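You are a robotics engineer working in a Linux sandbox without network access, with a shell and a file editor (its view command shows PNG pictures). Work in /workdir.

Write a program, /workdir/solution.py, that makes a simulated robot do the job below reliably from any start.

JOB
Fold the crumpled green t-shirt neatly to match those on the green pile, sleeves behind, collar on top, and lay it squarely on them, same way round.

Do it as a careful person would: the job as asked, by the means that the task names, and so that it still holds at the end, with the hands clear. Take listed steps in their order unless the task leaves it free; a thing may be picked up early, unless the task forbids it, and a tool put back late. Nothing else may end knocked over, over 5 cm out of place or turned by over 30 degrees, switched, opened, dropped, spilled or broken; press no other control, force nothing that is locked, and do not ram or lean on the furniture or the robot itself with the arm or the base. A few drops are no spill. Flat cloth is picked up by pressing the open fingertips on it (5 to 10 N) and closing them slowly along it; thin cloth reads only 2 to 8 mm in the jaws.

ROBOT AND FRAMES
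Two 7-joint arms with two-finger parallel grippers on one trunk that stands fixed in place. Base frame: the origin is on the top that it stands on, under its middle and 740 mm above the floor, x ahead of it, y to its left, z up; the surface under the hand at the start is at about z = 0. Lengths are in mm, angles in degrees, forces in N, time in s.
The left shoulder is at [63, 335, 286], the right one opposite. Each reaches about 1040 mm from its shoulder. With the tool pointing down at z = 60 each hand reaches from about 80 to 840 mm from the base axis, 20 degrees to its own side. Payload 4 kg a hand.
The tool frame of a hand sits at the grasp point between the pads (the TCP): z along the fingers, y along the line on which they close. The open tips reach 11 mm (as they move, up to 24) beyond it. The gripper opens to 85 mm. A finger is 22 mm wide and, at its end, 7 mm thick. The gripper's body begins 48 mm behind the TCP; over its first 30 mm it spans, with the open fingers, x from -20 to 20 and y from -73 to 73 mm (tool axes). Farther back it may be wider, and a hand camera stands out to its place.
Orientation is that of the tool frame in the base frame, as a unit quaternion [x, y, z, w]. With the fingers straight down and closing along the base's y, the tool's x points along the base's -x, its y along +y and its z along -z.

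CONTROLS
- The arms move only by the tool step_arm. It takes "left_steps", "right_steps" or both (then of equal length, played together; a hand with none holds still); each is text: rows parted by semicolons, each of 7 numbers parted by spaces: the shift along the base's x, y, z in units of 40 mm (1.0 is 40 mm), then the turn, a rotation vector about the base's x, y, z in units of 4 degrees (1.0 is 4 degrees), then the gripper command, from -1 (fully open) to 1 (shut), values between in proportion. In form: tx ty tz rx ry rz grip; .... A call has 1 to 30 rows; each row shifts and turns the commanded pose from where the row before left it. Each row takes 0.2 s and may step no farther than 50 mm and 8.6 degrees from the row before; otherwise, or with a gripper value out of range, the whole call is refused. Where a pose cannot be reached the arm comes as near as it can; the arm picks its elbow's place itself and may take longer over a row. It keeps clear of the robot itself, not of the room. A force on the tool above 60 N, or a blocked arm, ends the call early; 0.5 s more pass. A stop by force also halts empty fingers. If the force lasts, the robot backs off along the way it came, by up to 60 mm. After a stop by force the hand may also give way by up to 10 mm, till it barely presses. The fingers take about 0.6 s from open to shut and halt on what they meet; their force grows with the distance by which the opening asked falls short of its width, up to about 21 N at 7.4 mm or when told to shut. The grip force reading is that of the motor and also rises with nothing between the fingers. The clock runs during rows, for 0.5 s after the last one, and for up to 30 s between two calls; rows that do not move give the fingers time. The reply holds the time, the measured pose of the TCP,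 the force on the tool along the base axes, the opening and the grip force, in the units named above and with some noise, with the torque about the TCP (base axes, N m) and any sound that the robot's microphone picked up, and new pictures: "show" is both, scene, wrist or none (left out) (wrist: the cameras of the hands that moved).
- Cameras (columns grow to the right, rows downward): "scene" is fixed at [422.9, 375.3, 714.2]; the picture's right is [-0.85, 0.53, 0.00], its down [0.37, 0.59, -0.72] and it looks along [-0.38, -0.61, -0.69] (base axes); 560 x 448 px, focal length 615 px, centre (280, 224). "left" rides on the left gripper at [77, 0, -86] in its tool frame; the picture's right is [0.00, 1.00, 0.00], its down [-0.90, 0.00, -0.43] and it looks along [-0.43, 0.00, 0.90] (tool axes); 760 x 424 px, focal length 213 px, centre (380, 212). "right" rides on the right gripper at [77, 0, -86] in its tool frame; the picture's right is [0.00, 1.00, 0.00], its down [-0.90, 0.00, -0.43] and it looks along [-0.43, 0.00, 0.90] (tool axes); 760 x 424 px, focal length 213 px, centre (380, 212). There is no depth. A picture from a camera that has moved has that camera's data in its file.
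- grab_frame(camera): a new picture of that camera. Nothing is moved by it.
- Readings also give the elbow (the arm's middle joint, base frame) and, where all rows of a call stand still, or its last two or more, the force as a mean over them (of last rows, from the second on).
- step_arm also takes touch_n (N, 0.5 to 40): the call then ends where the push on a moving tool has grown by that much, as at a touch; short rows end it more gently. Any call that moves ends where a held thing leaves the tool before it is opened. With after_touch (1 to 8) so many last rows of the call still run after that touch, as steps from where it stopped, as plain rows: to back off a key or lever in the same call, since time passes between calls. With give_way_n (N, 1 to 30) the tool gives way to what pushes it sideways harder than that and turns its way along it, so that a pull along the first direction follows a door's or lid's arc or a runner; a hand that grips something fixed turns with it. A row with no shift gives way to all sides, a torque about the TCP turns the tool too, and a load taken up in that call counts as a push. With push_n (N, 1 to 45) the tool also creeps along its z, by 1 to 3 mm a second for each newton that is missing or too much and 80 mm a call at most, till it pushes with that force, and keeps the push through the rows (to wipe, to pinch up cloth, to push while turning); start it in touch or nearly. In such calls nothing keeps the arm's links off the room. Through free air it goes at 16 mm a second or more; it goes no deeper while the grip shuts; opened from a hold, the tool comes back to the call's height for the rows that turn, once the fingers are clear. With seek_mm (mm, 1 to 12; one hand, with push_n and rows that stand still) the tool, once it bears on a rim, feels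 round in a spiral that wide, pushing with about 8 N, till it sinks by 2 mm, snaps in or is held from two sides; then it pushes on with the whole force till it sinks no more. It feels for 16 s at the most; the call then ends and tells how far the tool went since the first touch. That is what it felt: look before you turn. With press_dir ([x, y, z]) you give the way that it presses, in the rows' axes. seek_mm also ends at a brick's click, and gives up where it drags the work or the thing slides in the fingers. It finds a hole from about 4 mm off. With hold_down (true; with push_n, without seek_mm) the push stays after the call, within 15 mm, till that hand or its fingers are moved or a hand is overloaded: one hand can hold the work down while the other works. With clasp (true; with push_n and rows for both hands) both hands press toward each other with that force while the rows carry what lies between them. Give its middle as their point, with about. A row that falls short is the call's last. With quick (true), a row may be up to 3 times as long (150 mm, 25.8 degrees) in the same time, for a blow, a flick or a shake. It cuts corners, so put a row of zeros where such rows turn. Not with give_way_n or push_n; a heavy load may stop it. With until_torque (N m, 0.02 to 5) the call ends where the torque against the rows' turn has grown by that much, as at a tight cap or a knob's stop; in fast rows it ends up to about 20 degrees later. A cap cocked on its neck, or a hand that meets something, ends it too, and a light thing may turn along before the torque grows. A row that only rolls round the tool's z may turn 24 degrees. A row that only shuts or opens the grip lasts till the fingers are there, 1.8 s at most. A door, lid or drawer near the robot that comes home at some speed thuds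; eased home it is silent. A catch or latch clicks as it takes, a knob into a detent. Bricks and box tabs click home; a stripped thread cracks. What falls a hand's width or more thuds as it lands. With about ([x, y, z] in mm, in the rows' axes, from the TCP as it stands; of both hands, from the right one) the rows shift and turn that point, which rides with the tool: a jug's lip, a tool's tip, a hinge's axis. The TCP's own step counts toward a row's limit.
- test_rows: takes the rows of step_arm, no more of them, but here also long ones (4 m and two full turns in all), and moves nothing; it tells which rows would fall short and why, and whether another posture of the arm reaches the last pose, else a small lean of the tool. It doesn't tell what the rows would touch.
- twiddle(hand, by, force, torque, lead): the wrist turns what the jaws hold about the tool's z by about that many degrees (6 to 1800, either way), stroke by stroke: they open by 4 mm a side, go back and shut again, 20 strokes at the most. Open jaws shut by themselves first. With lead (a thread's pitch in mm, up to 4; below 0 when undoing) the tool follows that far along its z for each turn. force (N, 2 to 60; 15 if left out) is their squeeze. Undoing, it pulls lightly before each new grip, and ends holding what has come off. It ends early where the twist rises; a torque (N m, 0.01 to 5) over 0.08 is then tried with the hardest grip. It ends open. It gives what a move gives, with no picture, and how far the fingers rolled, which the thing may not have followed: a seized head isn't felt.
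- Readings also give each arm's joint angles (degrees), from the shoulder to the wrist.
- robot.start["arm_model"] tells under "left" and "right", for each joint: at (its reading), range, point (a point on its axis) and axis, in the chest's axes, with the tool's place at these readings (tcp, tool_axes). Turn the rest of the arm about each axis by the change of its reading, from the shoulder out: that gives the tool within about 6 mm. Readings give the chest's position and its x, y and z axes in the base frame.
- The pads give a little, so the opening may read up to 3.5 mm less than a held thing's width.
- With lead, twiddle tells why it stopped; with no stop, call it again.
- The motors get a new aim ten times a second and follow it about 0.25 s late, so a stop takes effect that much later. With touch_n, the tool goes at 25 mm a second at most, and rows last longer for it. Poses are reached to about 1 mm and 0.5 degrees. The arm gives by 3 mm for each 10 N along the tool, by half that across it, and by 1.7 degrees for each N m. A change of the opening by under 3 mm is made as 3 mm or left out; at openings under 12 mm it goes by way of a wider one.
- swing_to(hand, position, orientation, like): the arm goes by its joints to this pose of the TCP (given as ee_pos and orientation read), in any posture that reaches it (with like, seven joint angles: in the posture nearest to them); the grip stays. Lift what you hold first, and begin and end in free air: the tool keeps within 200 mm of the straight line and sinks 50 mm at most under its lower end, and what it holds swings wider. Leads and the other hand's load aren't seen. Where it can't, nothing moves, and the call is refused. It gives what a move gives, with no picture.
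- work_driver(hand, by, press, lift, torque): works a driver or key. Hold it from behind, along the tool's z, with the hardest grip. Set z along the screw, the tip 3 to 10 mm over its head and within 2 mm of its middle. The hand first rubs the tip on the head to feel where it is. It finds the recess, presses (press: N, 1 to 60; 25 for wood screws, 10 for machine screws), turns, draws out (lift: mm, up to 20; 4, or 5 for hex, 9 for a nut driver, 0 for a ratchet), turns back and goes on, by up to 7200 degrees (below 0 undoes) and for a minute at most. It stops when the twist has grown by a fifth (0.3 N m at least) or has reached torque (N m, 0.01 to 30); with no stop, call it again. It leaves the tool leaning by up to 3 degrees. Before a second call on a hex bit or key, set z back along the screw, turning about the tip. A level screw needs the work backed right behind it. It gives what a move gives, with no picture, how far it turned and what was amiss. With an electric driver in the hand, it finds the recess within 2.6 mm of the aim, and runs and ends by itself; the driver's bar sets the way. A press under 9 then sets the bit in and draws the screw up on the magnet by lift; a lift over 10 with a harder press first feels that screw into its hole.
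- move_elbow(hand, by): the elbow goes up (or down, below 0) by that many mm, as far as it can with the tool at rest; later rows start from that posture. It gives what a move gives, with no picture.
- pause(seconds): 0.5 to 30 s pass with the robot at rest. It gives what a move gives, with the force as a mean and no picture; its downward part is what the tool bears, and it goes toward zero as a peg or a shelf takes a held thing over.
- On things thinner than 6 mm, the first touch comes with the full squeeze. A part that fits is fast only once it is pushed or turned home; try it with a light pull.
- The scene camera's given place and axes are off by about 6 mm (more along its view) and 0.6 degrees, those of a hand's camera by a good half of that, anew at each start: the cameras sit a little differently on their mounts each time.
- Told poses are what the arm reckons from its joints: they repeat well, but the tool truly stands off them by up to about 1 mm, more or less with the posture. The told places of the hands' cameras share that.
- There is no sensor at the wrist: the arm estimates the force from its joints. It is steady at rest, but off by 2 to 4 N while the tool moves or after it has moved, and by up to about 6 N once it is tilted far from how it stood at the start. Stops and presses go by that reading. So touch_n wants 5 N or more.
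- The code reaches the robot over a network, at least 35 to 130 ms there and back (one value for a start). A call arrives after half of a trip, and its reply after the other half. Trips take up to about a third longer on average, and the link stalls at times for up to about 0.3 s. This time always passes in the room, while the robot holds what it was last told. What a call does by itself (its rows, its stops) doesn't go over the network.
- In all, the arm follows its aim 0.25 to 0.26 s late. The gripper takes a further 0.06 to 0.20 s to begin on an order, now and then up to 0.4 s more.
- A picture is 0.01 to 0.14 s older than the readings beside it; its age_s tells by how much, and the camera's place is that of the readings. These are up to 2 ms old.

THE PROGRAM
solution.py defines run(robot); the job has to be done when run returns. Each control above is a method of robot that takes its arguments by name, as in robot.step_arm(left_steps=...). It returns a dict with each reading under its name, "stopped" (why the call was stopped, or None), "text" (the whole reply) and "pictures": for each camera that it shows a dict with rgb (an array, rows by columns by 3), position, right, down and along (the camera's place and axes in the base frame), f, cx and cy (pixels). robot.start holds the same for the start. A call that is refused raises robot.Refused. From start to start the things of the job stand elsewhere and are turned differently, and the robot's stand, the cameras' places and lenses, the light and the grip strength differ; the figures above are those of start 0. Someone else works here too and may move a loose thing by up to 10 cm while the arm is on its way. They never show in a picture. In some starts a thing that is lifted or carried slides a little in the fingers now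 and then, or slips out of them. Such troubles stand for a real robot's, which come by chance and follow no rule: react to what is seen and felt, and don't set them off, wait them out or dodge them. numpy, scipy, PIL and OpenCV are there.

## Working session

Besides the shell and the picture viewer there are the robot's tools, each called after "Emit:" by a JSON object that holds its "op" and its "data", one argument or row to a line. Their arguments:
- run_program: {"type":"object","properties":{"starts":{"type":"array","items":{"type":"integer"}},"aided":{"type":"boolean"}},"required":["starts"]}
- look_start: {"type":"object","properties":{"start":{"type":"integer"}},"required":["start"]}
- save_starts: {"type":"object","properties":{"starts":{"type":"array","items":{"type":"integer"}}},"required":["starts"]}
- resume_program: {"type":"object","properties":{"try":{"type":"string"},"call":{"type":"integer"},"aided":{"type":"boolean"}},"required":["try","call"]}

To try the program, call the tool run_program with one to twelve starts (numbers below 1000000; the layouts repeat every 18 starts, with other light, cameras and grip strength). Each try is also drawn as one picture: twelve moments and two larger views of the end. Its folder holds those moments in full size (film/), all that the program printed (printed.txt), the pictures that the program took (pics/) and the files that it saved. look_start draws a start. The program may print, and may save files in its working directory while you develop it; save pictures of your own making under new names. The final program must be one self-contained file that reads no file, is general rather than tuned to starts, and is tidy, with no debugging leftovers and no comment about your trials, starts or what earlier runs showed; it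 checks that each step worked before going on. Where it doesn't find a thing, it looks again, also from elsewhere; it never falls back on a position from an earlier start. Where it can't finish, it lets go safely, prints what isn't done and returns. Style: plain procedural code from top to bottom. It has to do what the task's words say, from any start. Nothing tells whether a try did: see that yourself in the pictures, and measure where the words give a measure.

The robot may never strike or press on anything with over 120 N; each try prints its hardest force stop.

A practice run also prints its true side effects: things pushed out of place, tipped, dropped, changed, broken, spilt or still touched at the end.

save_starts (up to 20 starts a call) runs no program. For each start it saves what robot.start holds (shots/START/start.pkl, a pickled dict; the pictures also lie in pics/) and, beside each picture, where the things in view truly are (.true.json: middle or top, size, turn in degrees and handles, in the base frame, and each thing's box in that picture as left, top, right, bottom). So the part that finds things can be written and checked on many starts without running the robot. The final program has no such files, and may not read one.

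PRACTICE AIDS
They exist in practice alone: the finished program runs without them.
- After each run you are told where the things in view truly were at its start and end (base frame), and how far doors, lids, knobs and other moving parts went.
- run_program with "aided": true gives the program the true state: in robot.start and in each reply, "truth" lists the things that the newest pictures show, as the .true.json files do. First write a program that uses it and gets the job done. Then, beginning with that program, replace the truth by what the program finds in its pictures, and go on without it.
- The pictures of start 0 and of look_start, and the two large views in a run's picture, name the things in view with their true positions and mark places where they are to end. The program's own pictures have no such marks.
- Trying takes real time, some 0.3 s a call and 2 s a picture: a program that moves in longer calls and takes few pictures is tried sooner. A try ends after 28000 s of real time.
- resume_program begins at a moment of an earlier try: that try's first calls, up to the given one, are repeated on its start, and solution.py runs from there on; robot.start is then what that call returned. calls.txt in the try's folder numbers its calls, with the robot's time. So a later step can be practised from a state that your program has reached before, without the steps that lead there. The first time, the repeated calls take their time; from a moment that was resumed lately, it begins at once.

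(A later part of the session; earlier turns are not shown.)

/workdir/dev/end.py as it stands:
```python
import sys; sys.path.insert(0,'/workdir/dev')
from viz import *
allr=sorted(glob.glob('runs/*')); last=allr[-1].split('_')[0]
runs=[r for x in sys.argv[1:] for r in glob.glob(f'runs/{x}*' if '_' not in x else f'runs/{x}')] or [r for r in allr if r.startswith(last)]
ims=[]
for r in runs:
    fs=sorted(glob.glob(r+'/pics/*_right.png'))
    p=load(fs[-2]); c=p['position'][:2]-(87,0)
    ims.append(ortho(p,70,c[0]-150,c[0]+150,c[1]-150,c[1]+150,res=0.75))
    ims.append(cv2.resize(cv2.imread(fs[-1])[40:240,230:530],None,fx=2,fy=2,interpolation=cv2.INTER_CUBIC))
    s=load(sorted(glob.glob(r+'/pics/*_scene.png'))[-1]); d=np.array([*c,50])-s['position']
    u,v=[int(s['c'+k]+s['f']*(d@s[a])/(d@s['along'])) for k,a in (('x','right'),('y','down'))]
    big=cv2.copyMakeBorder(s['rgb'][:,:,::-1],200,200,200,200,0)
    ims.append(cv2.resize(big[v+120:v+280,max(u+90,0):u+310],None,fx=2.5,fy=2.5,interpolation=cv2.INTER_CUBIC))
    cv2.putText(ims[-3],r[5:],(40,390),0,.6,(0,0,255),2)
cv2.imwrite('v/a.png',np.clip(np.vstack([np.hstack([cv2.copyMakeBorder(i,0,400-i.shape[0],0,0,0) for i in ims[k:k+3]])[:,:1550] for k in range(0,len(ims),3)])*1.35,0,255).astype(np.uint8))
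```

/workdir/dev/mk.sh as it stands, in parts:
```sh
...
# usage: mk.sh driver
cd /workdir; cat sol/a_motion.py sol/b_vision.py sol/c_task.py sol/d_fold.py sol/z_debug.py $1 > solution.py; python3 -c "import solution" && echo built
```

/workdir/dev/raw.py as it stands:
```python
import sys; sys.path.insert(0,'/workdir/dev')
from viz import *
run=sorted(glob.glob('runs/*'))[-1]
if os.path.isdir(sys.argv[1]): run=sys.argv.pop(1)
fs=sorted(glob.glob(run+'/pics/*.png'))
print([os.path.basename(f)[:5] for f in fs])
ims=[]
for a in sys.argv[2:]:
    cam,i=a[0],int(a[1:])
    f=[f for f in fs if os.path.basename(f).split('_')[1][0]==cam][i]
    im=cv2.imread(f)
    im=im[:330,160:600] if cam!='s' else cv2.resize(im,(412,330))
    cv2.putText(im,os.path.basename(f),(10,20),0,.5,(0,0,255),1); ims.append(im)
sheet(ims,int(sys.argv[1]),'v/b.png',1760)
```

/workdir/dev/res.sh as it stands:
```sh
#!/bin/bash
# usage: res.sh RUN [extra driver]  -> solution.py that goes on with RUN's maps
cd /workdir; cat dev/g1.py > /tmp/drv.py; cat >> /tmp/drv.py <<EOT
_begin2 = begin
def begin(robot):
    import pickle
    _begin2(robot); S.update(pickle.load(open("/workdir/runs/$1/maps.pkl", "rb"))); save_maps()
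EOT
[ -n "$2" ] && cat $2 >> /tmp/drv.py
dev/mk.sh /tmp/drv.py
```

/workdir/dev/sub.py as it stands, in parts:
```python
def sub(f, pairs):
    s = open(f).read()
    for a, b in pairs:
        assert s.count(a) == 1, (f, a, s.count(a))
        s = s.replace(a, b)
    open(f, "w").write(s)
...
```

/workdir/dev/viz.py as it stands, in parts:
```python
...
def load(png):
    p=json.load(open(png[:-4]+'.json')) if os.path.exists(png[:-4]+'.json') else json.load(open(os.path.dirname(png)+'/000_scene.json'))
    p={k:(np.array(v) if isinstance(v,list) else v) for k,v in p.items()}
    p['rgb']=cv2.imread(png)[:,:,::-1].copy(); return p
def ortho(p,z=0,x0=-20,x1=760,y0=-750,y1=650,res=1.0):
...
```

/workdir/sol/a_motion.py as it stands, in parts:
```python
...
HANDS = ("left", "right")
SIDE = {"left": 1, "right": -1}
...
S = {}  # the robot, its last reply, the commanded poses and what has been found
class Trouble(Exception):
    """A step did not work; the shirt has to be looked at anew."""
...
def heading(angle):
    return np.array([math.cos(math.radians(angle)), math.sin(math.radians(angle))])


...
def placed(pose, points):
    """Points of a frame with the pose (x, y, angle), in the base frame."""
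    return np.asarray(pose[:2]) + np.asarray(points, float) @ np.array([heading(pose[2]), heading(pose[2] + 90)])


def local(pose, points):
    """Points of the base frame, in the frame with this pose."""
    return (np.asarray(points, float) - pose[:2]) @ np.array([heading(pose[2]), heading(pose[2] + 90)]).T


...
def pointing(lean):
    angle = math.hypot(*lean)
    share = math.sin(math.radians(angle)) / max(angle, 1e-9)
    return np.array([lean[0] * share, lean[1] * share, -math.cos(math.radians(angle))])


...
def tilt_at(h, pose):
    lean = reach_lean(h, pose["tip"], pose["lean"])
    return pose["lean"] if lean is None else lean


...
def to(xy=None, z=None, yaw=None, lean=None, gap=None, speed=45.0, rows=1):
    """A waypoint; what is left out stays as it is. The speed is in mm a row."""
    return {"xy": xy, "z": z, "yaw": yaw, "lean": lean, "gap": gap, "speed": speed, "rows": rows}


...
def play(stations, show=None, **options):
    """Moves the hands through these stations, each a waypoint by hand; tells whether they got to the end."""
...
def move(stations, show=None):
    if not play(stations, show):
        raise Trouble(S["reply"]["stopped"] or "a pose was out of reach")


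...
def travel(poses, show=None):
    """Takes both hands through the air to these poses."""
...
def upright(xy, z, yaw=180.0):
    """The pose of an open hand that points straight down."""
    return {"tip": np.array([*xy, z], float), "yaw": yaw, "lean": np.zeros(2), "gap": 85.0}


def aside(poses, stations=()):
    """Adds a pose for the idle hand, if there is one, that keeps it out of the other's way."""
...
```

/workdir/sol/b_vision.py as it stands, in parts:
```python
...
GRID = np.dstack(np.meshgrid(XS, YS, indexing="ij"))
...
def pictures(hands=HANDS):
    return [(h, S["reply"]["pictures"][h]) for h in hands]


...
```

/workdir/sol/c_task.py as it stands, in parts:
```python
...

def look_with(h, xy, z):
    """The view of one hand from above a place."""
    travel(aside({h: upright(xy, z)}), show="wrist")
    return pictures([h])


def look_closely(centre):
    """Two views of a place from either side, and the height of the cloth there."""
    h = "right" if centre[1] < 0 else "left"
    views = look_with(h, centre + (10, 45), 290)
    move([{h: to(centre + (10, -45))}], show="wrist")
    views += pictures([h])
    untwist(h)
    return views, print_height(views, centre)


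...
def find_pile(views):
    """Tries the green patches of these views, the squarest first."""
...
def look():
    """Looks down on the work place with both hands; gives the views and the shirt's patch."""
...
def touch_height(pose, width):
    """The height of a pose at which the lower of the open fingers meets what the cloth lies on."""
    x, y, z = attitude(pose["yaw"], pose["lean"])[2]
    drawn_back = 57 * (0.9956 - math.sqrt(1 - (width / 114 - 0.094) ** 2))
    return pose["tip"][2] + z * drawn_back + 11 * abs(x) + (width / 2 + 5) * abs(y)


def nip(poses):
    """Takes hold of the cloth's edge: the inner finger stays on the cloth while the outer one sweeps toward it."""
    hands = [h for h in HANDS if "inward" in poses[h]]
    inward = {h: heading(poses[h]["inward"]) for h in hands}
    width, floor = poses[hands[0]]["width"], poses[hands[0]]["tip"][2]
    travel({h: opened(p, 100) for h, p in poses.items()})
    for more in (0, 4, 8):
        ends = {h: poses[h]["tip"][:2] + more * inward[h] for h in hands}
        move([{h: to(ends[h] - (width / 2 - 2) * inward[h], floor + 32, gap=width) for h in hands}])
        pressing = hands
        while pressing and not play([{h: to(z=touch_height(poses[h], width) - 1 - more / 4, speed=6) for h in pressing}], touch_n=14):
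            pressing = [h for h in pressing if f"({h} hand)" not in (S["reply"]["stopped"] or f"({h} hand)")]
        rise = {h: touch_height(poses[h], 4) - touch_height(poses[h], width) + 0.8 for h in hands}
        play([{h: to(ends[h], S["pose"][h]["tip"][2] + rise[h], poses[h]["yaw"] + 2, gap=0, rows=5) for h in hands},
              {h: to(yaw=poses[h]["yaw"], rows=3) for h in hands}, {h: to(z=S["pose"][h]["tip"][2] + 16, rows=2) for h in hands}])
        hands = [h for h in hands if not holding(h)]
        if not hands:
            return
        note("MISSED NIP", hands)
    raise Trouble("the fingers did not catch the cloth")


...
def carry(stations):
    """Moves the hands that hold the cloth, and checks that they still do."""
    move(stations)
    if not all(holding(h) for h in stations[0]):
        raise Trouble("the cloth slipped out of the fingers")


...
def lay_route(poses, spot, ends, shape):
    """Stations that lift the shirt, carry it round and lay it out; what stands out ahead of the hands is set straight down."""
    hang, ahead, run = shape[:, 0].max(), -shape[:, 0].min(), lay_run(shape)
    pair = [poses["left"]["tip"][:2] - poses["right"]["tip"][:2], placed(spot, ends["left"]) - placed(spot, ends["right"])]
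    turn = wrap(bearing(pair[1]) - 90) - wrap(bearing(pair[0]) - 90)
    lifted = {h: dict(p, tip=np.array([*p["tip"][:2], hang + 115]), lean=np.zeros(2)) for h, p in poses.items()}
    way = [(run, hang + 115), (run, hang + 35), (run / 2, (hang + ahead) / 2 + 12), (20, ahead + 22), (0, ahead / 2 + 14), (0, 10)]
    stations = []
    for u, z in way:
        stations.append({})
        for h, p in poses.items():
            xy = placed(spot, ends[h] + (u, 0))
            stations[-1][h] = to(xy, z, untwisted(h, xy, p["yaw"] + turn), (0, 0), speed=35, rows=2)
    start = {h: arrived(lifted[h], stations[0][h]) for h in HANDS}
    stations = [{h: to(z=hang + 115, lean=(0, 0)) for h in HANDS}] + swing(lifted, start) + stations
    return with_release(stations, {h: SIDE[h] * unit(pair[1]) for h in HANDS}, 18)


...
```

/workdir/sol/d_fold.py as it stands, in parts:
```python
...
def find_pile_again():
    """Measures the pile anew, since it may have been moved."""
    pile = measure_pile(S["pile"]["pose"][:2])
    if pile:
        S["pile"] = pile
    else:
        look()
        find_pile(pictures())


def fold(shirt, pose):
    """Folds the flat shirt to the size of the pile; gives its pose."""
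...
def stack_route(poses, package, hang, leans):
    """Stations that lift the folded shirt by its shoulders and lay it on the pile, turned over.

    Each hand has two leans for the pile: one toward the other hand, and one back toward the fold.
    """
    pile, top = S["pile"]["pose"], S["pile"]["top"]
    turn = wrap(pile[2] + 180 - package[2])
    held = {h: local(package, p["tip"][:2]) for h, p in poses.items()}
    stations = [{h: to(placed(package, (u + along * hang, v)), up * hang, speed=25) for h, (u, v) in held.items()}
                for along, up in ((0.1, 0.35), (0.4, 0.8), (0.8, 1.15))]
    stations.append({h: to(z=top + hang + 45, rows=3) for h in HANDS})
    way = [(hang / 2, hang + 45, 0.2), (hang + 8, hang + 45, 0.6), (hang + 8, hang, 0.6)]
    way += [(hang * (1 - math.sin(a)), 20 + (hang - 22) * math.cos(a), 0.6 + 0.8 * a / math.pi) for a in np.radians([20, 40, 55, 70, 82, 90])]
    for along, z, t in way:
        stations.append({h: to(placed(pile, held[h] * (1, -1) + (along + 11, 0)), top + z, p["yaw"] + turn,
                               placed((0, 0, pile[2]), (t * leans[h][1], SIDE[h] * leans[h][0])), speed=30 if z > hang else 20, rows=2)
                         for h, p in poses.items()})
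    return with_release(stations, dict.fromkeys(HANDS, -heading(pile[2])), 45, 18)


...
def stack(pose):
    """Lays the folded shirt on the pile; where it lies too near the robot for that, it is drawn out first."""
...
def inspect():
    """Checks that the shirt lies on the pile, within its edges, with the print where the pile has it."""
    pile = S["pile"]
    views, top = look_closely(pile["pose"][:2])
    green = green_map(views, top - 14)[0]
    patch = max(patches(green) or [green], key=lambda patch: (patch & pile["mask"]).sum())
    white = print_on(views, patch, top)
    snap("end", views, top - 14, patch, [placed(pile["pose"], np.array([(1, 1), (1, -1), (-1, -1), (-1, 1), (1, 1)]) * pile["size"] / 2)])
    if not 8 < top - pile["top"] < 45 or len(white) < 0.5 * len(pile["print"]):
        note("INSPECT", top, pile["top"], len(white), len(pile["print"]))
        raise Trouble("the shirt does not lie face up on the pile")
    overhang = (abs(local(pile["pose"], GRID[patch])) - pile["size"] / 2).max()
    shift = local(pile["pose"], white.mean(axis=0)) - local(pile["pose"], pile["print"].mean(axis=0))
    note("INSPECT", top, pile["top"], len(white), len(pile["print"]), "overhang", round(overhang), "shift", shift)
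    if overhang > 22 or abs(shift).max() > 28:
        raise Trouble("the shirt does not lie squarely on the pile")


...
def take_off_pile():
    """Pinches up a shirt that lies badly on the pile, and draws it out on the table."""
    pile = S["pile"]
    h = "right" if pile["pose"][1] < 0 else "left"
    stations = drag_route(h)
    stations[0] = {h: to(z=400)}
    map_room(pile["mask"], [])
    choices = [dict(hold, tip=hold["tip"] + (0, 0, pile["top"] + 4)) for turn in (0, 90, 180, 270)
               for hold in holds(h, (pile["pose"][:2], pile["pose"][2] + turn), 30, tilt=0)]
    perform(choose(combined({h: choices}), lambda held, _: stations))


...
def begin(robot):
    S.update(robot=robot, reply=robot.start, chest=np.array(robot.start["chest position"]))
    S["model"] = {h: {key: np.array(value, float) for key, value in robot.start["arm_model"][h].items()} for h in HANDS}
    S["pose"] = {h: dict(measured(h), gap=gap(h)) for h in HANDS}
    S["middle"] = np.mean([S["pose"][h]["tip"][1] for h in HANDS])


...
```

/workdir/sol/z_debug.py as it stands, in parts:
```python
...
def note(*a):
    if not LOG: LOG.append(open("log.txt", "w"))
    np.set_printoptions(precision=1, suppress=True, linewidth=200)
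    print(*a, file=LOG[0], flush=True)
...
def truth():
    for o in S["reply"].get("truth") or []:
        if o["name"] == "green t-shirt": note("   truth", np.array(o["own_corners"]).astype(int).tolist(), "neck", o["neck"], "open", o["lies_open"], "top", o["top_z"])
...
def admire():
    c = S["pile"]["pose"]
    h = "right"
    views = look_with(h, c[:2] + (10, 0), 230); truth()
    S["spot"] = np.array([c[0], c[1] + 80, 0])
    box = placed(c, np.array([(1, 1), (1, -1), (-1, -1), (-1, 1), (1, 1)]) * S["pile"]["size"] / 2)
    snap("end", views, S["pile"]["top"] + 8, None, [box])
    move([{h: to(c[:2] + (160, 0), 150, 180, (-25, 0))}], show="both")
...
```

```bash
cd /workdir; cat dev/sub.py; python3 - <<'E'
import sys; sys.path.insert(0,'dev')
from sub import *
sub('sol/d_fold.py','''    pile, top = S["pile"]["pose"], S["pile"]["top"]
    turn''','''    pile, top = S["pile"]["pose"], S["pile height"]
    turn''')
sub('sol/d_fold.py','''20 + (hang - 22) * math.cos(a)''','''17 + (hang - 19) * math.cos(a)''')
sub('sol/d_fold.py','''        stations.append({h: to(placed(pile, held[h] * (1, -1) + (along + 11, 0)), top + z, p["yaw"] + turn,
                               placed((0, 0, pile[2]), (t * leans[h][1], SIDE[h] * leans[h][0])), speed=30 if z > hang else 20, rows=2)
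                         for h, p in poses.items()})
''','''        stations.append({})
        for h, p in poses.items():
            xy = placed(pile, held[h] * (1, -1) + (along + 4, 0))
            lean = placed((0, 0, pile[2]), (t * leans[h][1], SIDE[h] * leans[h][0]))
            edge = 11 * abs(pointing(tilt_at(h, {"tip": np.array([*xy, top + z]), "lean": lean})) @ (*heading(pile[2] + 90), 0))
            stations[-1][h] = to(xy, top + z + edge, p["yaw"] + turn, lean, speed=30 if z > hang else 20, rows=2)
''')
sub('sol/d_fold.py','''        look()
        find_pile(pictures())
''','''        look()
        find_pile(pictures())
    S["pile height"] = felt_height(S["pile"]["pose"][:2], S["pile"]["top"])
''')
sub('sol/c_task.py','''def nip(poses):''','''def felt_height(xy, guess):
    """The height at which the fingers touch the cloth at a place."""
    h = nearer_hand(xy)
    travel(aside({h: dict(upright(xy, guess + 50), gap=40)}))
    move([{h: to(z=guess + 15)}])
    if play([{h: to(z=guess - 25, speed=5)}], touch_n=6):
        raise Trouble("the fingers did not touch the pile")
    height = S["pose"][h]["tip"][2] - touch_height(dict(S["pose"][h], tip=np.zeros(3)), 40)
    move([{h: to(z=guess + 120, lean=(0, 0))}])
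    note("felt", height, guess)
    return height


def nip(poses):''')
sub('sol/c_task.py','''def look_with(h, xy, z):''','''def nearer_hand(xy):
    return "right" if xy[1] < 0 else "left"


def look_with(h, xy, z):''')
sub('sol/c_task.py','''    h = "right" if centre[1] < 0 else "left"
''','''    h = nearer_hand(centre)
''')
sub('sol/d_fold.py','''    h = "right" if pile["pose"][1] < 0 else "left"
''','''    h = nearer_hand(pile["pose"])
''')
sub('sol/d_fold.py','''    overhang = (abs(local(pile["pose"], GRID[patch])) - pile["size"] / 2).max()
''','''    flat = local(pile["pose"], GRID[patch])
    overhang = max((abs(flat) - pile["size"] / 2).max(), (np.ptp(flat, axis=0) - pile["size"]).max())
''')
E
cat > /tmp/x.py <<'E'
_cr = carry_and_release
def carry_and_release(stations):
    carry(stations[:-4])
    S["let go"] = []
    play([dict.fromkeys(HANDS, to())], show="wrist"); truth()
    play(stations[-4:-2], show="wrist"); truth()
    play(stations[-2:])
def run(robot):
    begin(robot)
    try:
        stack(np.array([326.9,-206,-5.7])); inspect()
    except Trouble as e: note("TROUBLE", e)
    admire()
E
dev/res.sh 047_start4 /tmp/x.py
```

```text
def sub(f, pairs):
    s = open(f).read()
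    for a, b in pairs:
        assert s.count(a) == 1, (f, a, s.count(a))
        s = s.replace(a, b)
    open(f, "w").write(s)
def between(f, start, end, new):
    """replace from the line starting with `start` up to (not including) the one starting with `end`"""
    s = open(f).read()
    i = s.index(start); j = s.index(end, i + 1) if end else len(s)
    open(f, "w").write(s[:i] + new + s[j:])
builtTraceback (most recent call last):
  File "<stdin>", line 3, in <module>
TypeError: sub() takes 2 positional arguments but 3 were given
```

Emit:
{"op": "resume_program", "data": {
  "try": "047_start4",
  "call": 103,
  "aided": true
}}

```text
start 4: the program ran to its end; ended at 337 s after 17 calls; force stops 0; side effects: none; picture: runs/048_start4/film.png
truly, at the start (base frame, mm): green t-shirt middle [207.0, -274.0, 22.0], its own corners (two of the hem, then the upper outer ends) [[143.0, -309.0, 17.0], [152.0, -278.0, 2.0], [205.0, -303.0, 1.0], [174.0, -163.0, 1.0]], the middle of its top edge [245.0, -265.0, 4.0], 23% lying open; folded green t-shirt middle [284.0, -632.0, 51.0], turned -90.0 degrees; folded green t-shirt middle [279.0, -631.0, 30.0], turned -89.0 degrees; folded green t-shirt middle [285.0, -637.0, 10.0], turned -91.0 degrees; folded purple t-shirt middle [554.0, -496.0, 30.0], turned -89.0 degrees; folded purple t-shirt middle [560.0, -502.0, 10.0], turned -91.0 degrees; peg basket middle [575.0, 60.0, 25.0], turned -90.0 degrees
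truly, at the end (base frame, mm): green t-shirt middle [239.0, -656.0, 70.0], its own corners (two of the hem, then the upper outer ends) [[351.0, -581.0, 89.0], [346.0, -685.0, 75.0], [261.0, -601.0, 87.0], [202.0, -696.0, 110.0]], the middle of its top edge [242.0, -728.0, 55.0], 29% lying open; folded green t-shirt middle [299.0, -627.0, 51.0], turned -96.0 degrees; folded green t-shirt middle [293.0, -626.0, 30.0], turned -95.0 degrees; folded green t-shirt middle [297.0, -632.0, 10.0], turned -98.0 degrees; folded purple t-shirt middle [554.0, -496.0, 30.0], turned -89.0 degrees; folded purple t-shirt middle [560.0, -502.0, 10.0], turned -91.0 degrees; guest tray middle [305.0, 280.0, 13.0], turned -90.0 degrees; guest soap middle [315.0, 492.0, 26.0], turned -94.0 degrees; guest soap middle [225.0, 460.0, 26.0], turned -99.0 degrees; guest soap middle [225.0, 524.0, 26.0], turned -89.0 degrees; guest soap middle [315.0, 556.0, 26.0], turned -84.0 degrees; guest soap middle [225.0, 588.0, 26.0], turned -79.0 degrees
```

```bash
cd /workdir; r=$(ls runs | tail -1); sed 's/  */ /g; s/ e [^|]*|/ |/g' runs/$r/log.txt | cut -c1-200; python3 dev/end.py; python3 dev/raw.py 2 l-4 r-6 l-3 r-5
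```

```text
 #1 [264s t=290.8] l [440. 332. 300.] y180 l[-0. 0.] g85.2 F[-0. 1. 0.] | r [ 287. -592. 290.] y180 l[-0. -0.] g85.2 F[-1. 2. 2.] |
 #2 [265s t=292.0] l [440. 332. 300.] y180 l[-0. 0.] g85.2 F[0. 1. 0.] | r [ 287. -681. 290.] y180 l[-0. -0.] g85.2 F[-1. 2. -0.] |
print height 52 0.9875449379428389
pile 52 (array([ 277.2, -636.4, -178.5]), array([193.9, 176.7]))
 #3 [270s t=296.9] l [398. -62. 399.] y180 l[ 0. -0.] g85.2 F[-1. -0. 0.] | r [ 399. -362. 400.] y180 l[-0. -0.] g85.2 F[ 1. 1. -0.] |
 truth [[363, -171, 6], [355, -262, 19], [434, -181, 11], [410, -242, 10]] neck [340.0, -212.0, 2.0] open 0.29 top 40.0
CHECK the folded shirt [ 326.9 -206.7 -5.4] 0.97 0.95 50:-89/96 110:-89/92 180:-91/90 u 5/200
 chosen 22 -6 16 [(85, array([ 4. , -10.4])), (85, array([5.9, 9.5]))]
 #4 [277s t=302.6] l [ 376. -148. 99.] y85 l[ 4. -10.] g36.4 F[-2. 2. -0.] | r [ 357. -270. 100.] y85 l[ 5. 10.] g36.4 F[ 0. 1. -1.] |
 #5 [279s t=303.8] l [ 376. -147. 31.] y85 l[ 4. -10.] g36.4 F[-1. -1. 1.] | r [ 358. -269. 33.] y85 l[ 6. 10.] g36.4 F[-1. 0. 1.] |
 #6 [290s t=306.1] l [ 376. -148. 5.] y85 l[ 5. -10.] g36.7 F[-2. -1. 6.] | r [ 359. -269. 5.] y85 l[ 6. 10.] g36.4 F[0. 1. 7.] |
 #7 [308s t=308.7] l [ 392. -149. 17.] y85 l[ 4. -10.] g4.1 F[-1. -1. -1.] | r [ 374. -270. 18.] y85 l[ 6. 10.] g4.4 F[-1. -1. 1.] |
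 #8 [337s t=316.1] l [ 233. -575. 244.] y92 l[ -0. -47.] g4.1 F[-2. -3. -0.] | r [ 243. -699. 245.] y92 l[-6. -0.] g4.4 F[1. 2. 0.] |
 #9 [359s t=320.6] l [ 307. -574. 75.] y92 l[-17. -58.] g4.1 F[-4. -2. 4.] | r [ 318. -696. 73.] y92 l[-28. -1.] g4.4 F[1. 2. 2.] |
 #10 [365s t=321.4] l [ 307. -574. 74.] y92 l[-17. -59.] g4.1 F[-4. -2. 5.] | r [ 317. -696. 73.] y92 l[-28. -1.] g4.4 F[1. 2. 2.] |
 truth [[309, -578, 95], [319, -689, 78], [243, -609, 90], [209, -705, 116]] neck [243.0, -739.0, 56.0] open 0.26 top 119.0
 #11 [379s t=324.1] l [ 353. -572. 73.] y92 l[-14. -63.] g18.4 F[-3. -0. 1.] | r [ 362. -696. 74.] y92 l[-28. -1.] g18.4 F[ 0. 1. -0.] |
 truth [[350, -572, 95], [346, -685, 75], [261, -602, 87], [203, -696, 110]] neck [242.0, -728.0, 55.0] open 0.29 top 115.0
 #12 [386s t=326.2] l [ 351. -573. 157.] y91 l[ 3. -51.] g30.4 F[-2. -3. -1.] | r [ 362. -696. 157.] y92 l[-12. -0.] g30.4 F[-1. 0. -0.] |
 #13 [391s t=331.7] l [340. 333. 299.] y180 l[0. 0.] g84.8 F[ 0. -1. -0.] | r [ 287. -592. 290.] y180 l[-0. -0.] g85.2 F[ 0. 0. -0.] |
 #14 [392s t=332.7] l [340. 333. 299.] y180 l[0. 0.] g84.8 F[-0. -2. -0.] | r [ 287. -682. 290.] y180 l[-0. 0.] g85.2 F[-1. 1. -1.] |
print height 88 0.8755247944408027
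INSPECT 88 52 0 542
TROUBLE the shirt does not lie face up on the pile
 #15 [394s t=334.6] l [340. 334. 299.] y180 l[0. 0.] g84.8 F[-0. -2. -0.] | r [ 287. -637. 231.] y180 l[-0. -0.] g85.2 F[-0. -0. -1.] |
 truth [[351, -581, 89], [346, -685, 75], [261, -601, 87], [202, -696, 110]] neck [242.0, -728.0, 55.0] open 0.29 top 115.0
 #16 [396s t=336.9] l [340. 333. 299.] y180 l[0. 0.] g84.8 F[-1. -2. -0.] | r [ 436. -638. 151.] y180 l[-25. 0.] g85.2 F[ 1. -0. -2.] |
['140_l', '140_r', '141_l', '141_r', '142_r', '143_l', '143_r', '153_l', '153_r', '154_l', '154_r', '156_l', '156_r', '157_r', '158_l', '158_r', '160_r', '160_s']
```

View /workdir/v/a.png

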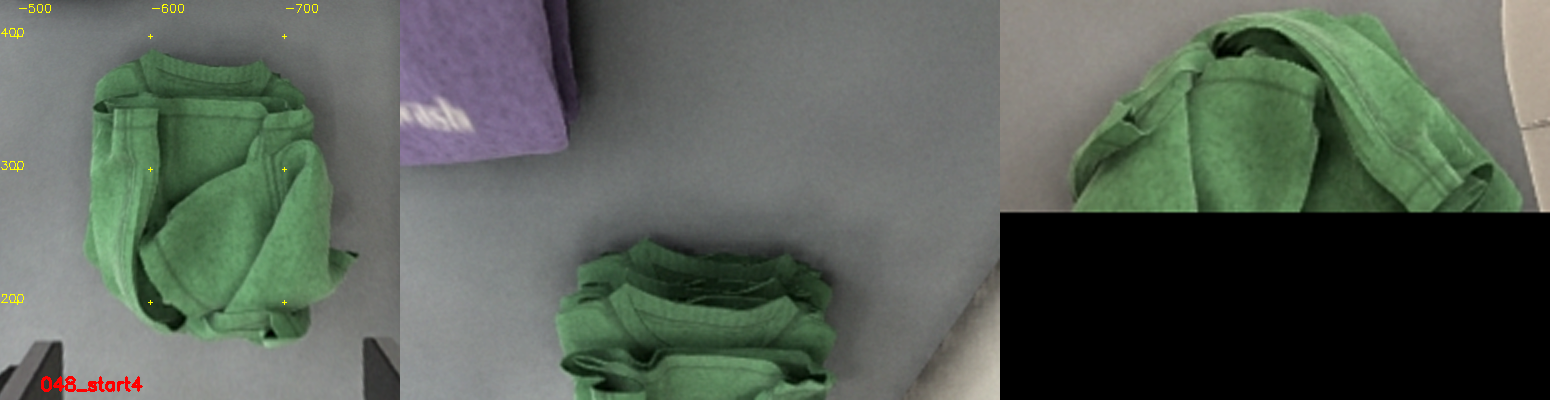

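```bash
cd /workdir; for r in runs/03[1-9]* runs/04[01]*; do echo "== $r $(wc -l < $r/calls.txt)"; grep -n "def stack_route" -A0 $r/solution.py | head -1; grep -h "holds(h" $r/solution.py | tail -3 | cut -c1-220; grep -h "truth" $r/log.txt | tail -3 | cut -c1-130; grep -o " g[0-9]\.[0-9]" $r/log.txt | tail -4 | tr -d '\n'; echo; done
```

```text
== runs/031_start0 79
1061:def stack_route(poses, pose, lean):
    room, poses, stations = choose({h: holds(h, (edges[h], outward + 180), 19) for h in HANDS}, route)
    room, poses, stations = choose({h: holds(h, tip, bite) for h, tip in tips.items()}, lambda chosen: fold_route(chosen, line, land, 32))
        options[h] = holds(h, (edge, pose[2] + 180), 24, np.zeros(2) if lean is None else lean, 7)

== runs/032_start0 97
1095:def stack_route(poses, pose, lean):
        choices += combined({h: [hold for lean in (0, 15) for hold in holds(h, (cuff, out + 180), 19, lean * heading(pose[2]))],
        options[h] = [hold for lean in (10, 20) for hold in holds(h, (hem, pose[2] + 180), 22, lean * heading(pose[2] - 90 * SIDE[h]))]
        options[h] = [hold for lean in leans if lean is not None for hold in holds(h, (edge, pose[2] + 180), 24, lean, 7)]
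   truth [[601, -22, 15], [608, -199, 10], [315, -270, 5], [311, -100, 23]] neck [232.0, -47.0, 2.0] open 0.74 top 27.0
   truth [[602, -23, 15], [602, -91, 14], [316, -37, 22], [312, -97, 18]] neck [233.0, -48.0, 2.0] open 0.53 top 28.0
   truth [[238, -27, 5], [238, -92, 6], [319, -35, 18], [315, -98, 14]] neck [237.0, -49.0, 2.0] open 0.28 top 34.0
 g4.4 g3.6 g4.4 g3.6
== runs/033_start0 106
1095:def stack_route(poses, pose, lean):
        choices += combined({h: [hold for lean in (0, 15) for hold in holds(h, (cuff, out + 180), 19, lean * heading(pose[2]))],
        options[h] = [hold for lean in (10, 20) for hold in holds(h, (hem, pose[2] + 180), 22, lean * heading(pose[2] - 90 * SIDE[h]))]
        options[h] = [hold for lean in leans if lean is not None for hold in holds(h, (edge, pose[2] + 180), 24, lean, 7)]
 g4.4 g3.6 g4.0 g3.6
== runs/034_start0 105
1122:def stack_route(poses, pose, lean):
        choices += combined({h: [hold for lean in (0, 15) for hold in holds(h, (cuff, out + 180), 19, lean * heading(pose[2]))],
        options[h] = [hold for lean in (10, 20) for hold in holds(h, (hem, pose[2] + 180), 22, lean * heading(pose[2] - 90 * SIDE[h]))]
        options[h] = [hold for lean in leans if lean is not None for hold in holds(h, (edge, pose[2] + 180), 24, lean, 7)]
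   truth [[238, -27, 5], [238, -92, 6], [319, -35, 18], [315, -98, 14]] neck [237.0, -49.0, 2.0] open 0.28 top 34.0
 g6.4 g5.2 g5.2 g3.6
== runs/035_start0 103
1127:def stack_route(poses, package, hang, lean):
        choices += combined({h: [hold for lean in (0, 15) for hold in holds(h, (cuff, out + 180), 19, lean * heading(pose[2]))],
        options[h] = [hold for lean in (10, 20) for hold in holds(h, (hem, pose[2] + 180), 22, lean * heading(pose[2] - 90 * SIDE[h]))]
        options[h] = [hold for lean in leans if lean is not None for hold in holds(h, (edge, pose[2]), 28, lean, 6)]
   truth [[238, -27, 5], [238, -92, 6], [319, -35, 18], [315, -98, 14]] neck [237.0, -49.0, 2.0] open 0.28 top 34.0
   truth [[370, -452, 77], [376, -518, 72], [296, -379, 72], [231, -379, 51]] neck [288.0, -339.0, 2.0] open 0.32 top 109.0
 g7.6 g4.4 g4.4 g4.4
== runs/036_start0 98
1127:def stack_route(poses, package, hang, lean):
        options[h] = [hold for lean in (10, 20) for hold in holds(h, (hem, pose[2] + 180), 22, lean * heading(pose[2] - 90 * SIDE[h]))]
        options[h] = [hold for lean in leans if lean is not None for hold in holds(h, (edge, pose[2]), 28, lean, 6)]
        poses[h] = [p for p in holds(h, (edge, pose[2]), bite, np.array([0, -SIDE[h] * lean]), tilt) if abs(p["yaw"] - 90) < 20][0]
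   truth [[238, -27, 5], [238, -92, 6], [319, -35, 18], [315, -98, 14]] neck [237.0, -49.0, 2.0] open 0.28 top 34.0
   truth [[288, -17, 114], [295, -98, 113], [319, -36, 20], [315, -101, 13]] neck [239.0, -51.0, 2.0] open 0.28 top 135.0
 g6.8 g5.6 g6.8 g5.6
== runs/037_start0 97
1127:def stack_route(poses, package, hang, lean):
        options[h] = [hold for lean in (10, 20) for hold in holds(h, (hem, pose[2] + 180), 22, lean * heading(pose[2] - 90 * SIDE[h]))]
        options[h] = [hold for lean in leans if lean is not None for hold in holds(h, (edge, pose[2]), 28, lean, 6)]
        poses[h] = [p for p in holds(h, (edge, pose[2]), bite, np.array([0, -SIDE[h] * lean]), tilt) if abs(p["yaw"] - 90) < 20][0]
   truth [[602, -23, 15], [602, -91, 14], [316, -37, 22], [312, -97, 18]] neck [233.0, -48.0, 2.0] open 0.53 top 28.0
   truth [[258, -29, 4], [257, -92, 7], [320, -34, 19], [316, -98, 12]] neck [239.0, -48.0, 2.0] open 0.29 top 33.0
   truth [[301, -21, 108], [324, -96, 108], [333, -37, 56], [335, -104, 61]] neck [283.0, -66.0, 103.0] open 0.2 top 133.0
 g3.6 g6.0 g3.6 g6.0
== runs/038_start0 99
1127:def stack_route(poses, package, hang, lean):
        choices += combined({h: [hold for lean in (0, 15) for hold in holds(h, (cuff, out + 180), 19, lean * heading(pose[2]))],
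        options[h] = [hold for lean in (10, 20) for hold in holds(h, (hem, pose[2] + 180), 22, lean * heading(pose[2] - 90 * SIDE[h]))]
        options[h] = [hold for lean in leans if lean is not None for hold in holds(h, (edge, pose[2]), 42, lean, 5, beyond=-6)]
   truth [[602, -23, 15], [602, -91, 14], [316, -37, 22], [312, -97, 18]] neck [233.0, -48.0, 2.0] open 0.53 top 28.0
   truth [[258, -31, 4], [258, -92, 7], [318, -34, 18], [313, -98, 12]] neck [236.0, -48.0, 2.0] open 0.29 top 36.0
 g4.4 g5.2 g4.4 g5.2
== runs/039_start0 100
1127:def stack_route(poses, package, hang, lean):
        choices += combined({h: [hold for lean in (0, 15) for hold in holds(h, (cuff, out + 180), 19, lean * heading(pose[2]))],
        options[h] = [hold for lean in (10, 20) for hold in holds(h, (hem, pose[2] + 180), 22, lean * heading(pose[2] - 90 * SIDE[h]))]
        options[h] = [hold for lean in leans if lean is not None for hold in holds(h, (edge, pose[2]), 42, lean, 5, beyond=-6)]
   truth [[602, -23, 15], [602, -91, 14], [316, -37, 22], [312, -97, 18]] neck [233.0, -48.0, 2.0] open 0.53 top 28.0
   truth [[259, -29, 5], [258, -91, 7], [319, -34, 18], [315, -98, 12]] neck [238.0, -48.0, 2.0] open 0.29 top 36.0
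 g4.0 g4.0 g4.0 g4.0
== runs/040_start0 104
1119:def stack_route(poses, package, hang, lean):
        choices += combined({h: [hold for lean in (0, 15) for hold in holds(h, (cuff, out + 180), 19, lean * heading(pose[2]))],
        options[h] = [hold for lean in (10, 20) for hold in holds(h, (hem, pose[2] + 180), 22, lean * heading(pose[2] - 90 * SIDE[h]))]
        options[h] = [hold for lean in (0, 12, 24, 36) for hold in holds(h, (edge, pose[2]), 42, lean * heading(pose[2] - 90 * SIDE[h]), 5, beyond=-6)]
   truth [[602, -23, 15], [602, -91, 14], [316, -37, 22], [312, -97, 18]] neck [233.0, -48.0, 2.0] open 0.53 top 28.0
   truth [[256, -31, 4], [257, -90, 6], [318, -35, 18], [314, -98, 12]] neck [237.0, -49.0, 2.0] open 0.29 top 34.0
   truth [[357, -442, 77], [377, -510, 76], [265, -472, 69], [270, -526, 81]] neck [261.0, -583.0, 88.0] open 0.32 top 105.0
 g3.6 g4.8 g3.6 g4.8
== runs/041_start0 108
1119:def stack_route(poses, package, hang, leans):
        choices += combined({h: [hold for lean in (0, 15) for hold in holds(h, (cuff, out + 180), 19, lean * heading(pose[2]))],
        options[h] = [hold for lean in (10, 20) for hold in holds(h, (hem, pose[2] + 180), 22, lean * heading(pose[2] - 90 * SIDE[h]))]
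                      holds(h, (edge, pose[2] - skew * SIDE[h]), 44, lean * heading(pose[2] - (90 + skew) * SIDE[h]), 5, skew / 3, -8)]
   truth [[263, -31, 5], [261, -92, 9], [319, -34, 18], [315, -99, 13]] neck [238.0, -48.0, 2.0] open 0.29 top 35.0
   truth [[341, -445, 95], [327, -532, 88], [306, -461, 70], [298, -529, 81]] neck [335.0, -474.0, 88.0] open 0.23 top 122.0
   truth [[373, -456, 72], [377, -519, 71], [310, -460, 69], [318, -528, 79]] neck [387.0, -483.0, 66.0] open 0.27 top 96.0
 g4.4 g5.6 g4.4 g5.6
```

```bash
cd /workdir; python3 - <<'E'
import sys; sys.path.insert(0,'/workdir/dev')
from viz import *
r='runs/048_start4/pics/'
a=ortho(load(r+'143_right.png'),10,290,560,-340,-90,res=0.5)
b=ortho(load(r+'143_left.png'),10,290,560,-340,-90,res=0.5)
cv2.imwrite('v/b.png',np.clip(np.hstack([a,b])*1.4,0,255).astype(np.uint8))
E
```

```text
(no output)
```

View /workdir/v/b.png

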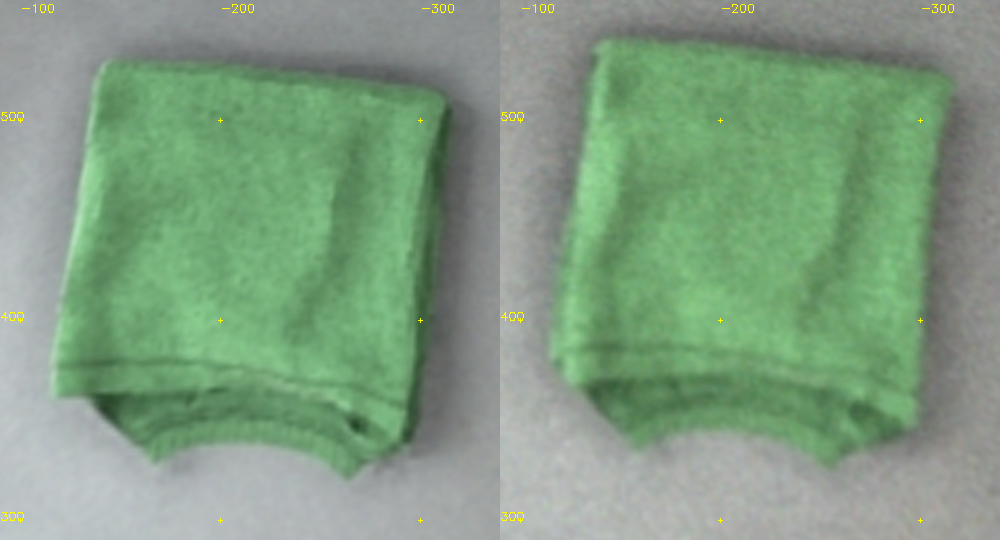

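```bash
cd /workdir; python3 - <<'E'
import cv2,glob,numpy as np
rows=[]
for r in ['032_start0','033_start0','034_start0','037_start0','038_start0','039_start0']:
    fs=sorted(glob.glob(f'runs/{r}/film/*.png'))
    im=cv2.imread(fs[-1]); cv2.putText(im,r,(10,30),0,1,(0,0,255),2); rows.append(im)
cv2.imwrite('v/a.png',np.vstack([np.hstack(rows[:3]),np.hstack(rows[3:])]))
E
for r in 032 033 034; do echo == $r; tail -9 runs/${r}_start0/log.txt | sed 's/  */ /g; s/ e [^|]*|/ |/g' | cut -c1-190; tail -2 runs/${r}_start0/printed.txt; done; sed -n '/^def stack_route/,/^def run/p' runs/034_start0/solution.py | head -70
```

```text
== 032
 chosen 12 -12 23 [(90, array([ -7.2, -23.9])), (90, array([-7. , 0.1]))]
 #28 [223s t=277.4] l [421. 4. 110.] y89 l[ -7. -24.] g41.6 F[-2. -1. 1.] j3 14 j7 98 | r [ 423. -116. 111.] y89 l[-7. 0.] g42.0 F[0. 1. 2.] j3 134 j7 -142 |
 #29 [225s t=278.4] l [421. 4. 30.] y89 l[ -7. -24.] g41.6 F[-1. -0. 2.] j3 9 j7 109 | r [ 422. -115. 30.] y90 l[-7. 0.] g42.0 F[-0. -1. 1.] j3 132 j7 -152 |
 #30 [233s t=280.2] l [421. 4. 7.] y89 l[ -7. -24.] g42.0 F[-1. 0. 4.] j3 8 j7 112 | r [ 423. -115. 3.] y90 l[-7. 0.] g42.8 F[-0. 0. 9.] j3 132 j7 -156 |
 #31 [254s t=283.3] l [402. 4. 21.] y90 l[ -7. -24.] g4.4 F[-1. -0. 2.] j3 7 j7 111 | r [ 404. -116. 16.] y89 l[-7. 0.] g3.6 F[-0. 1. -2.] j3 130 j7 -158 |
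 #32 [286s t=289.9] l [ 395. -421. 274.] y91 l[ -1. -36.] g4.4 F[-1. -1. 1.] j3 10 j7 39 | r [ 398. -541. 274.] y91 l[-7. -0.] g3.6 F[0. 2. 2.] j3 86 j7 -103 |
 #33 [293s t=291.4] l [ 390. -421. 241.] y92 l[ -2. -34.] g4.4 F[-3. -2. 0.] j3 10 j7 39 | r [ 394. -540. 240.] y92 l[-7. -0.] g3.6 F[-1. 0. 1.] j3 87 j7 -105 |
SHORT {'left': array([ 209., -426., 75.]), 'right': array([ 213., -546., 75.])} ['the right upper arm leant on something, up to 43 N', 'hardest press of base, trunk or arm so far: 35 N', 'st
TROUBLE stopped in row 5 (right hand): the arm was blocked (upper arm on something outside); the commanded pose is now the measured one
== 033
[315.9, -342.0, 619.8]
 #7 [395s t=304.0] l [400. 4. 274.] y91 l[ -2. -34.] g4.4 F[-2. -0. -0.] | r [ 400. -116. 275.] y91 l[-7. -0.] g3.6 F[0. 2. 0.] |
[244.0, -352.0, 664.1]
 #8 [421s t=307.3] l [ 392. -420. 276.] y92 l[ -1. -36.] g4.4 F[-2. -1. 0.] | r [ 390. -540. 275.] y91 l[-7. -0.] g3.6 F[-1. 2. 1.] |
[128.9, -484.0, 671.9]
 #9 [429s t=308.8] l [ 390. -421. 230.] y91 l[ -2. -34.] g4.4 F[-3. -1. 1.] | r [ 389. -541. 230.] y91 l[-7. -0.] g3.6 F[-1. 2. 1.] |
[135.9, -500.8, 663.1]
 #10 [438s t=310.2] l [ 301. -421. 200.] y91 l[ -2. -34.] g4.0 F[-2. -2. 1.] | r [ 299. -542. 199.] y91 l[-7. -0.] g3.6 F[1. 0. 2.] |
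[81.0, -457.0, 686.9]
== 034
 #8 [367s t=300.0] l [417. 3. 109.] y90 l[ -7. -24.] g41.6 F[-1. 0. 1.] | r [ 421. -117. 110.] y89 l[-7. -0.] g42.0 F[-0. 1. 2.] |
 #9 [371s t=301.1] l [418. 3. 29.] y90 l[ -7. -24.] g41.6 F[-1. -2. 1.] | r [ 420. -117. 30.] y89 l[-7. -0.] g42.0 F[-1. -0. 1.] |
 #10 [384s t=303.1] l [418. 2. 6.] y90 l[ -8. -24.] g42.4 F[-2. -2. 5.] | r [ 421. -116. 2.] y89 l[-7. 0.] g42.4 F[-2. -0. 8.] |
 #11 [407s t=305.8] l [399. 2. 21.] y90 l[ -8. -24.] g6.4 F[-1. -0. 1.] | r [ 401. -117. 15.] y90 l[-7. 0.] g5.2 F[-0. 1. -2.] |
 #12 [452s t=313.2] l [ 391. -422. 271.] y92 l[ -1. -36.] g6.4 F[-1. -1. 1.] | r [ 396. -540. 271.] y92 l[-7. -0.] g5.2 F[1. 2. 1.] |
 #13 [499s t=318.5] l [ 208. -429. 75.] y92 l[ 9. -24.] g5.2 F[-1. -0. 3.] | r [ 213. -547. 74.] y92 l[21. 4.] g3.6 F[-1. -1. 3.] |
 #14 [510s t=319.9] l [ 203. -429. 74.] y92 l[ 9. -24.] g20.4 F[-0. -0. 2.] | r [ 203. -547. 74.] y92 l[21. 4.] g20.4 F[1. 0. 0.] |
SHORT {'left': array([ 180., -429., 159.]), 'right': array([ 184., -549., 159.])} ['left hand out of reach, approached as far as the arm can: row 4 (row 4: the arm would meet the other arm; 
TROUBLE a pose was out of reach
def stack_route(poses, pose, lean):
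    """Stations that lift the folded shirt by its fold and lay it on the pile, turned over."""
    pile, top = S["pile"]["pose"], S["pile"]["top"]
    turn = wrap(pile[2] + 180 - pose[2])
    held = {h: local(pose, p["tip"][:2]) for h, p in poses.items()}
    hang = np.mean([u for u, _ in held.values()])
    end = S["pile"]["size"][0] / 2 - np.mean([p["bite"] for p in poses.values()])
    stations = [{h: to(placed(pose, (u - back * hang, v)), up * hang, speed=25) for h, (u, v) in held.items()}
                for back, up in ((0.1, 0.35), (0.4, 0.85), (0.75, 1.25))]
    stations.append({h: to(z=top + hang + 45, rows=3) for h in HANDS})
    way = [(-hang - 10, hang + 45, 0)] * 2 + [(-hang - 5, hang, 0)]
    way += [(hang * (math.sin(a) - 1), 20 + (hang - 22) * math.cos(a), a / (math.pi / 2)) for a in np.radians([20, 40, 55, 70, 82, 90])]
    for along, z, t in way:
        stations.append({h: to(placed(pile, (end + along, -held[h][1])), top + z, p["yaw"] + turn,
                               placed((0, 0, turn), p["lean"]) - lean[h] * t * heading(pile[2]), speed=30 if z > hang else 20, rows=2)
                         for h, p in poses.items()})
    return stations


def stack(shirt, pose):
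    """Takes the folded shirt by its fold and lays it on the pile."""
    pile = S["pile"]["pose"]
    options = {}
    for h in HANDS:
        edge = edge_along(shirt, placed(pose, (100, 60 * SIDE[h])), heading(pose[2]))
        leans = [level_lean(h, placed(pile, (75, -60 * SIDE[h])), pile[2] + 90, SIDE[h] * lean) for lean in (0, 12, 24)]
        options[h] = [hold for lean in leans if lean is not None for hold in holds(h, (edge, pose[2] + 180), 24, lean, 7)]
    leans = [dict(zip(HANDS, pair)) for pair in ((30, 30), (15, 30), (30, 15), (0, 30), (30, 0), (0, 0))]
    plan = choose(combined(options), lambda held, lean: stack_route(held, pose, lean), leans)
    if not plan:
        raise Trouble("the hands cannot both reach the pile")
    nip(plan[0], 42)
    carry(plan[1])
    let_go({h: heading(pile[2]) for h in HANDS}, opening=20)


def begin(robot):
    S.update(robot=robot, reply=robot.start)
    S["pose"] = {h: dict(measured(h), gap=gap(h)) for h in HANDS}
    S["middle"] = np.mean([S["pose"][h]["tip"][1] for h in HANDS])


import time
T0 = time.time()
LOG = []
def note(*a):
    if not LOG: LOG.append(open("log.txt", "w"))
    np.set_printoptions(precision=1, suppress=True, linewidth=200)
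    print(*a, file=LOG[0], flush=True)
def extra():
    return [l for l in S["reply"]["text"].split("\n") if not l.startswith(("t:", "left_", "right_", "chest", "pictures", "left joints allow", "right joints allow", "truth"))]
def log(tag):
    r = S["reply"]
    S["calls"] = S.get("calls", 0) + 1
    note(f"   #{S['calls']} [{time.time()-T0:.0f}s t={r['t']:.1f}]", *[f"{h[0]} {np.round(measured(h)['tip'])} y{measured(h)['yaw']:.0f} l{np.round(measured(h)['lean'])} g{gap(h)} F{np.round(r[h+'_wrist_force'])} e {elbow_off(h):.0f} j {np.round(r[h+'_joint angles'][:3]).astype(int)} j7 {r[h+'_joint angles'][6]:.0f} |" for h in HANDS])
def truth():
    for o in S["reply"].get("truth") or []:
        if o["name"] == "green t-shirt": note("   truth", np.array(o["own_corners"]).astype(int).tolist(), "neck", o["neck"], "open", o["lies_open"], "top", o["top_z"])
def snap(text, views, z, mask=None, lines=(), dots=()):
    tot = np.zeros(GRID.shape[:2] + (3,)); w = np.zeros(GRID.shape[:2])
    for h, p in views:
        c, ok = sample(p, GRID, z, .3)
        k = ok / np.linalg.norm(np.dstack([GRID, np.zeros(w.shape)]) - p["position"], axis=2) ** 12
        tot += (np.exp(c) - 4) * k[..., None]; w += k
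    im = (tot / np.maximum(w, 1e-60)[..., None]).clip(0, 255).astype(np.uint8)[:, :, ::-1].copy()
    px = lambda P: np.rint((np.asarray(P) - GRID[0, 0])[..., ::-1] / CELL).astype(np.int32)
    if mask is not None: im[mask & ~ndi.binary_erosion(mask)] = (0, 200, 0)
    for l in lines: cv2.polylines(im, [px(l)], False, (0, 0, 255))
    for d in dots: cv2.circle(im, tuple(int(v) for v in px(d)), 3, (0, 255, 255), -1)
    j = int((S["spot"][1] - YS[0]) / CELL) if "spot" in S else 0
```

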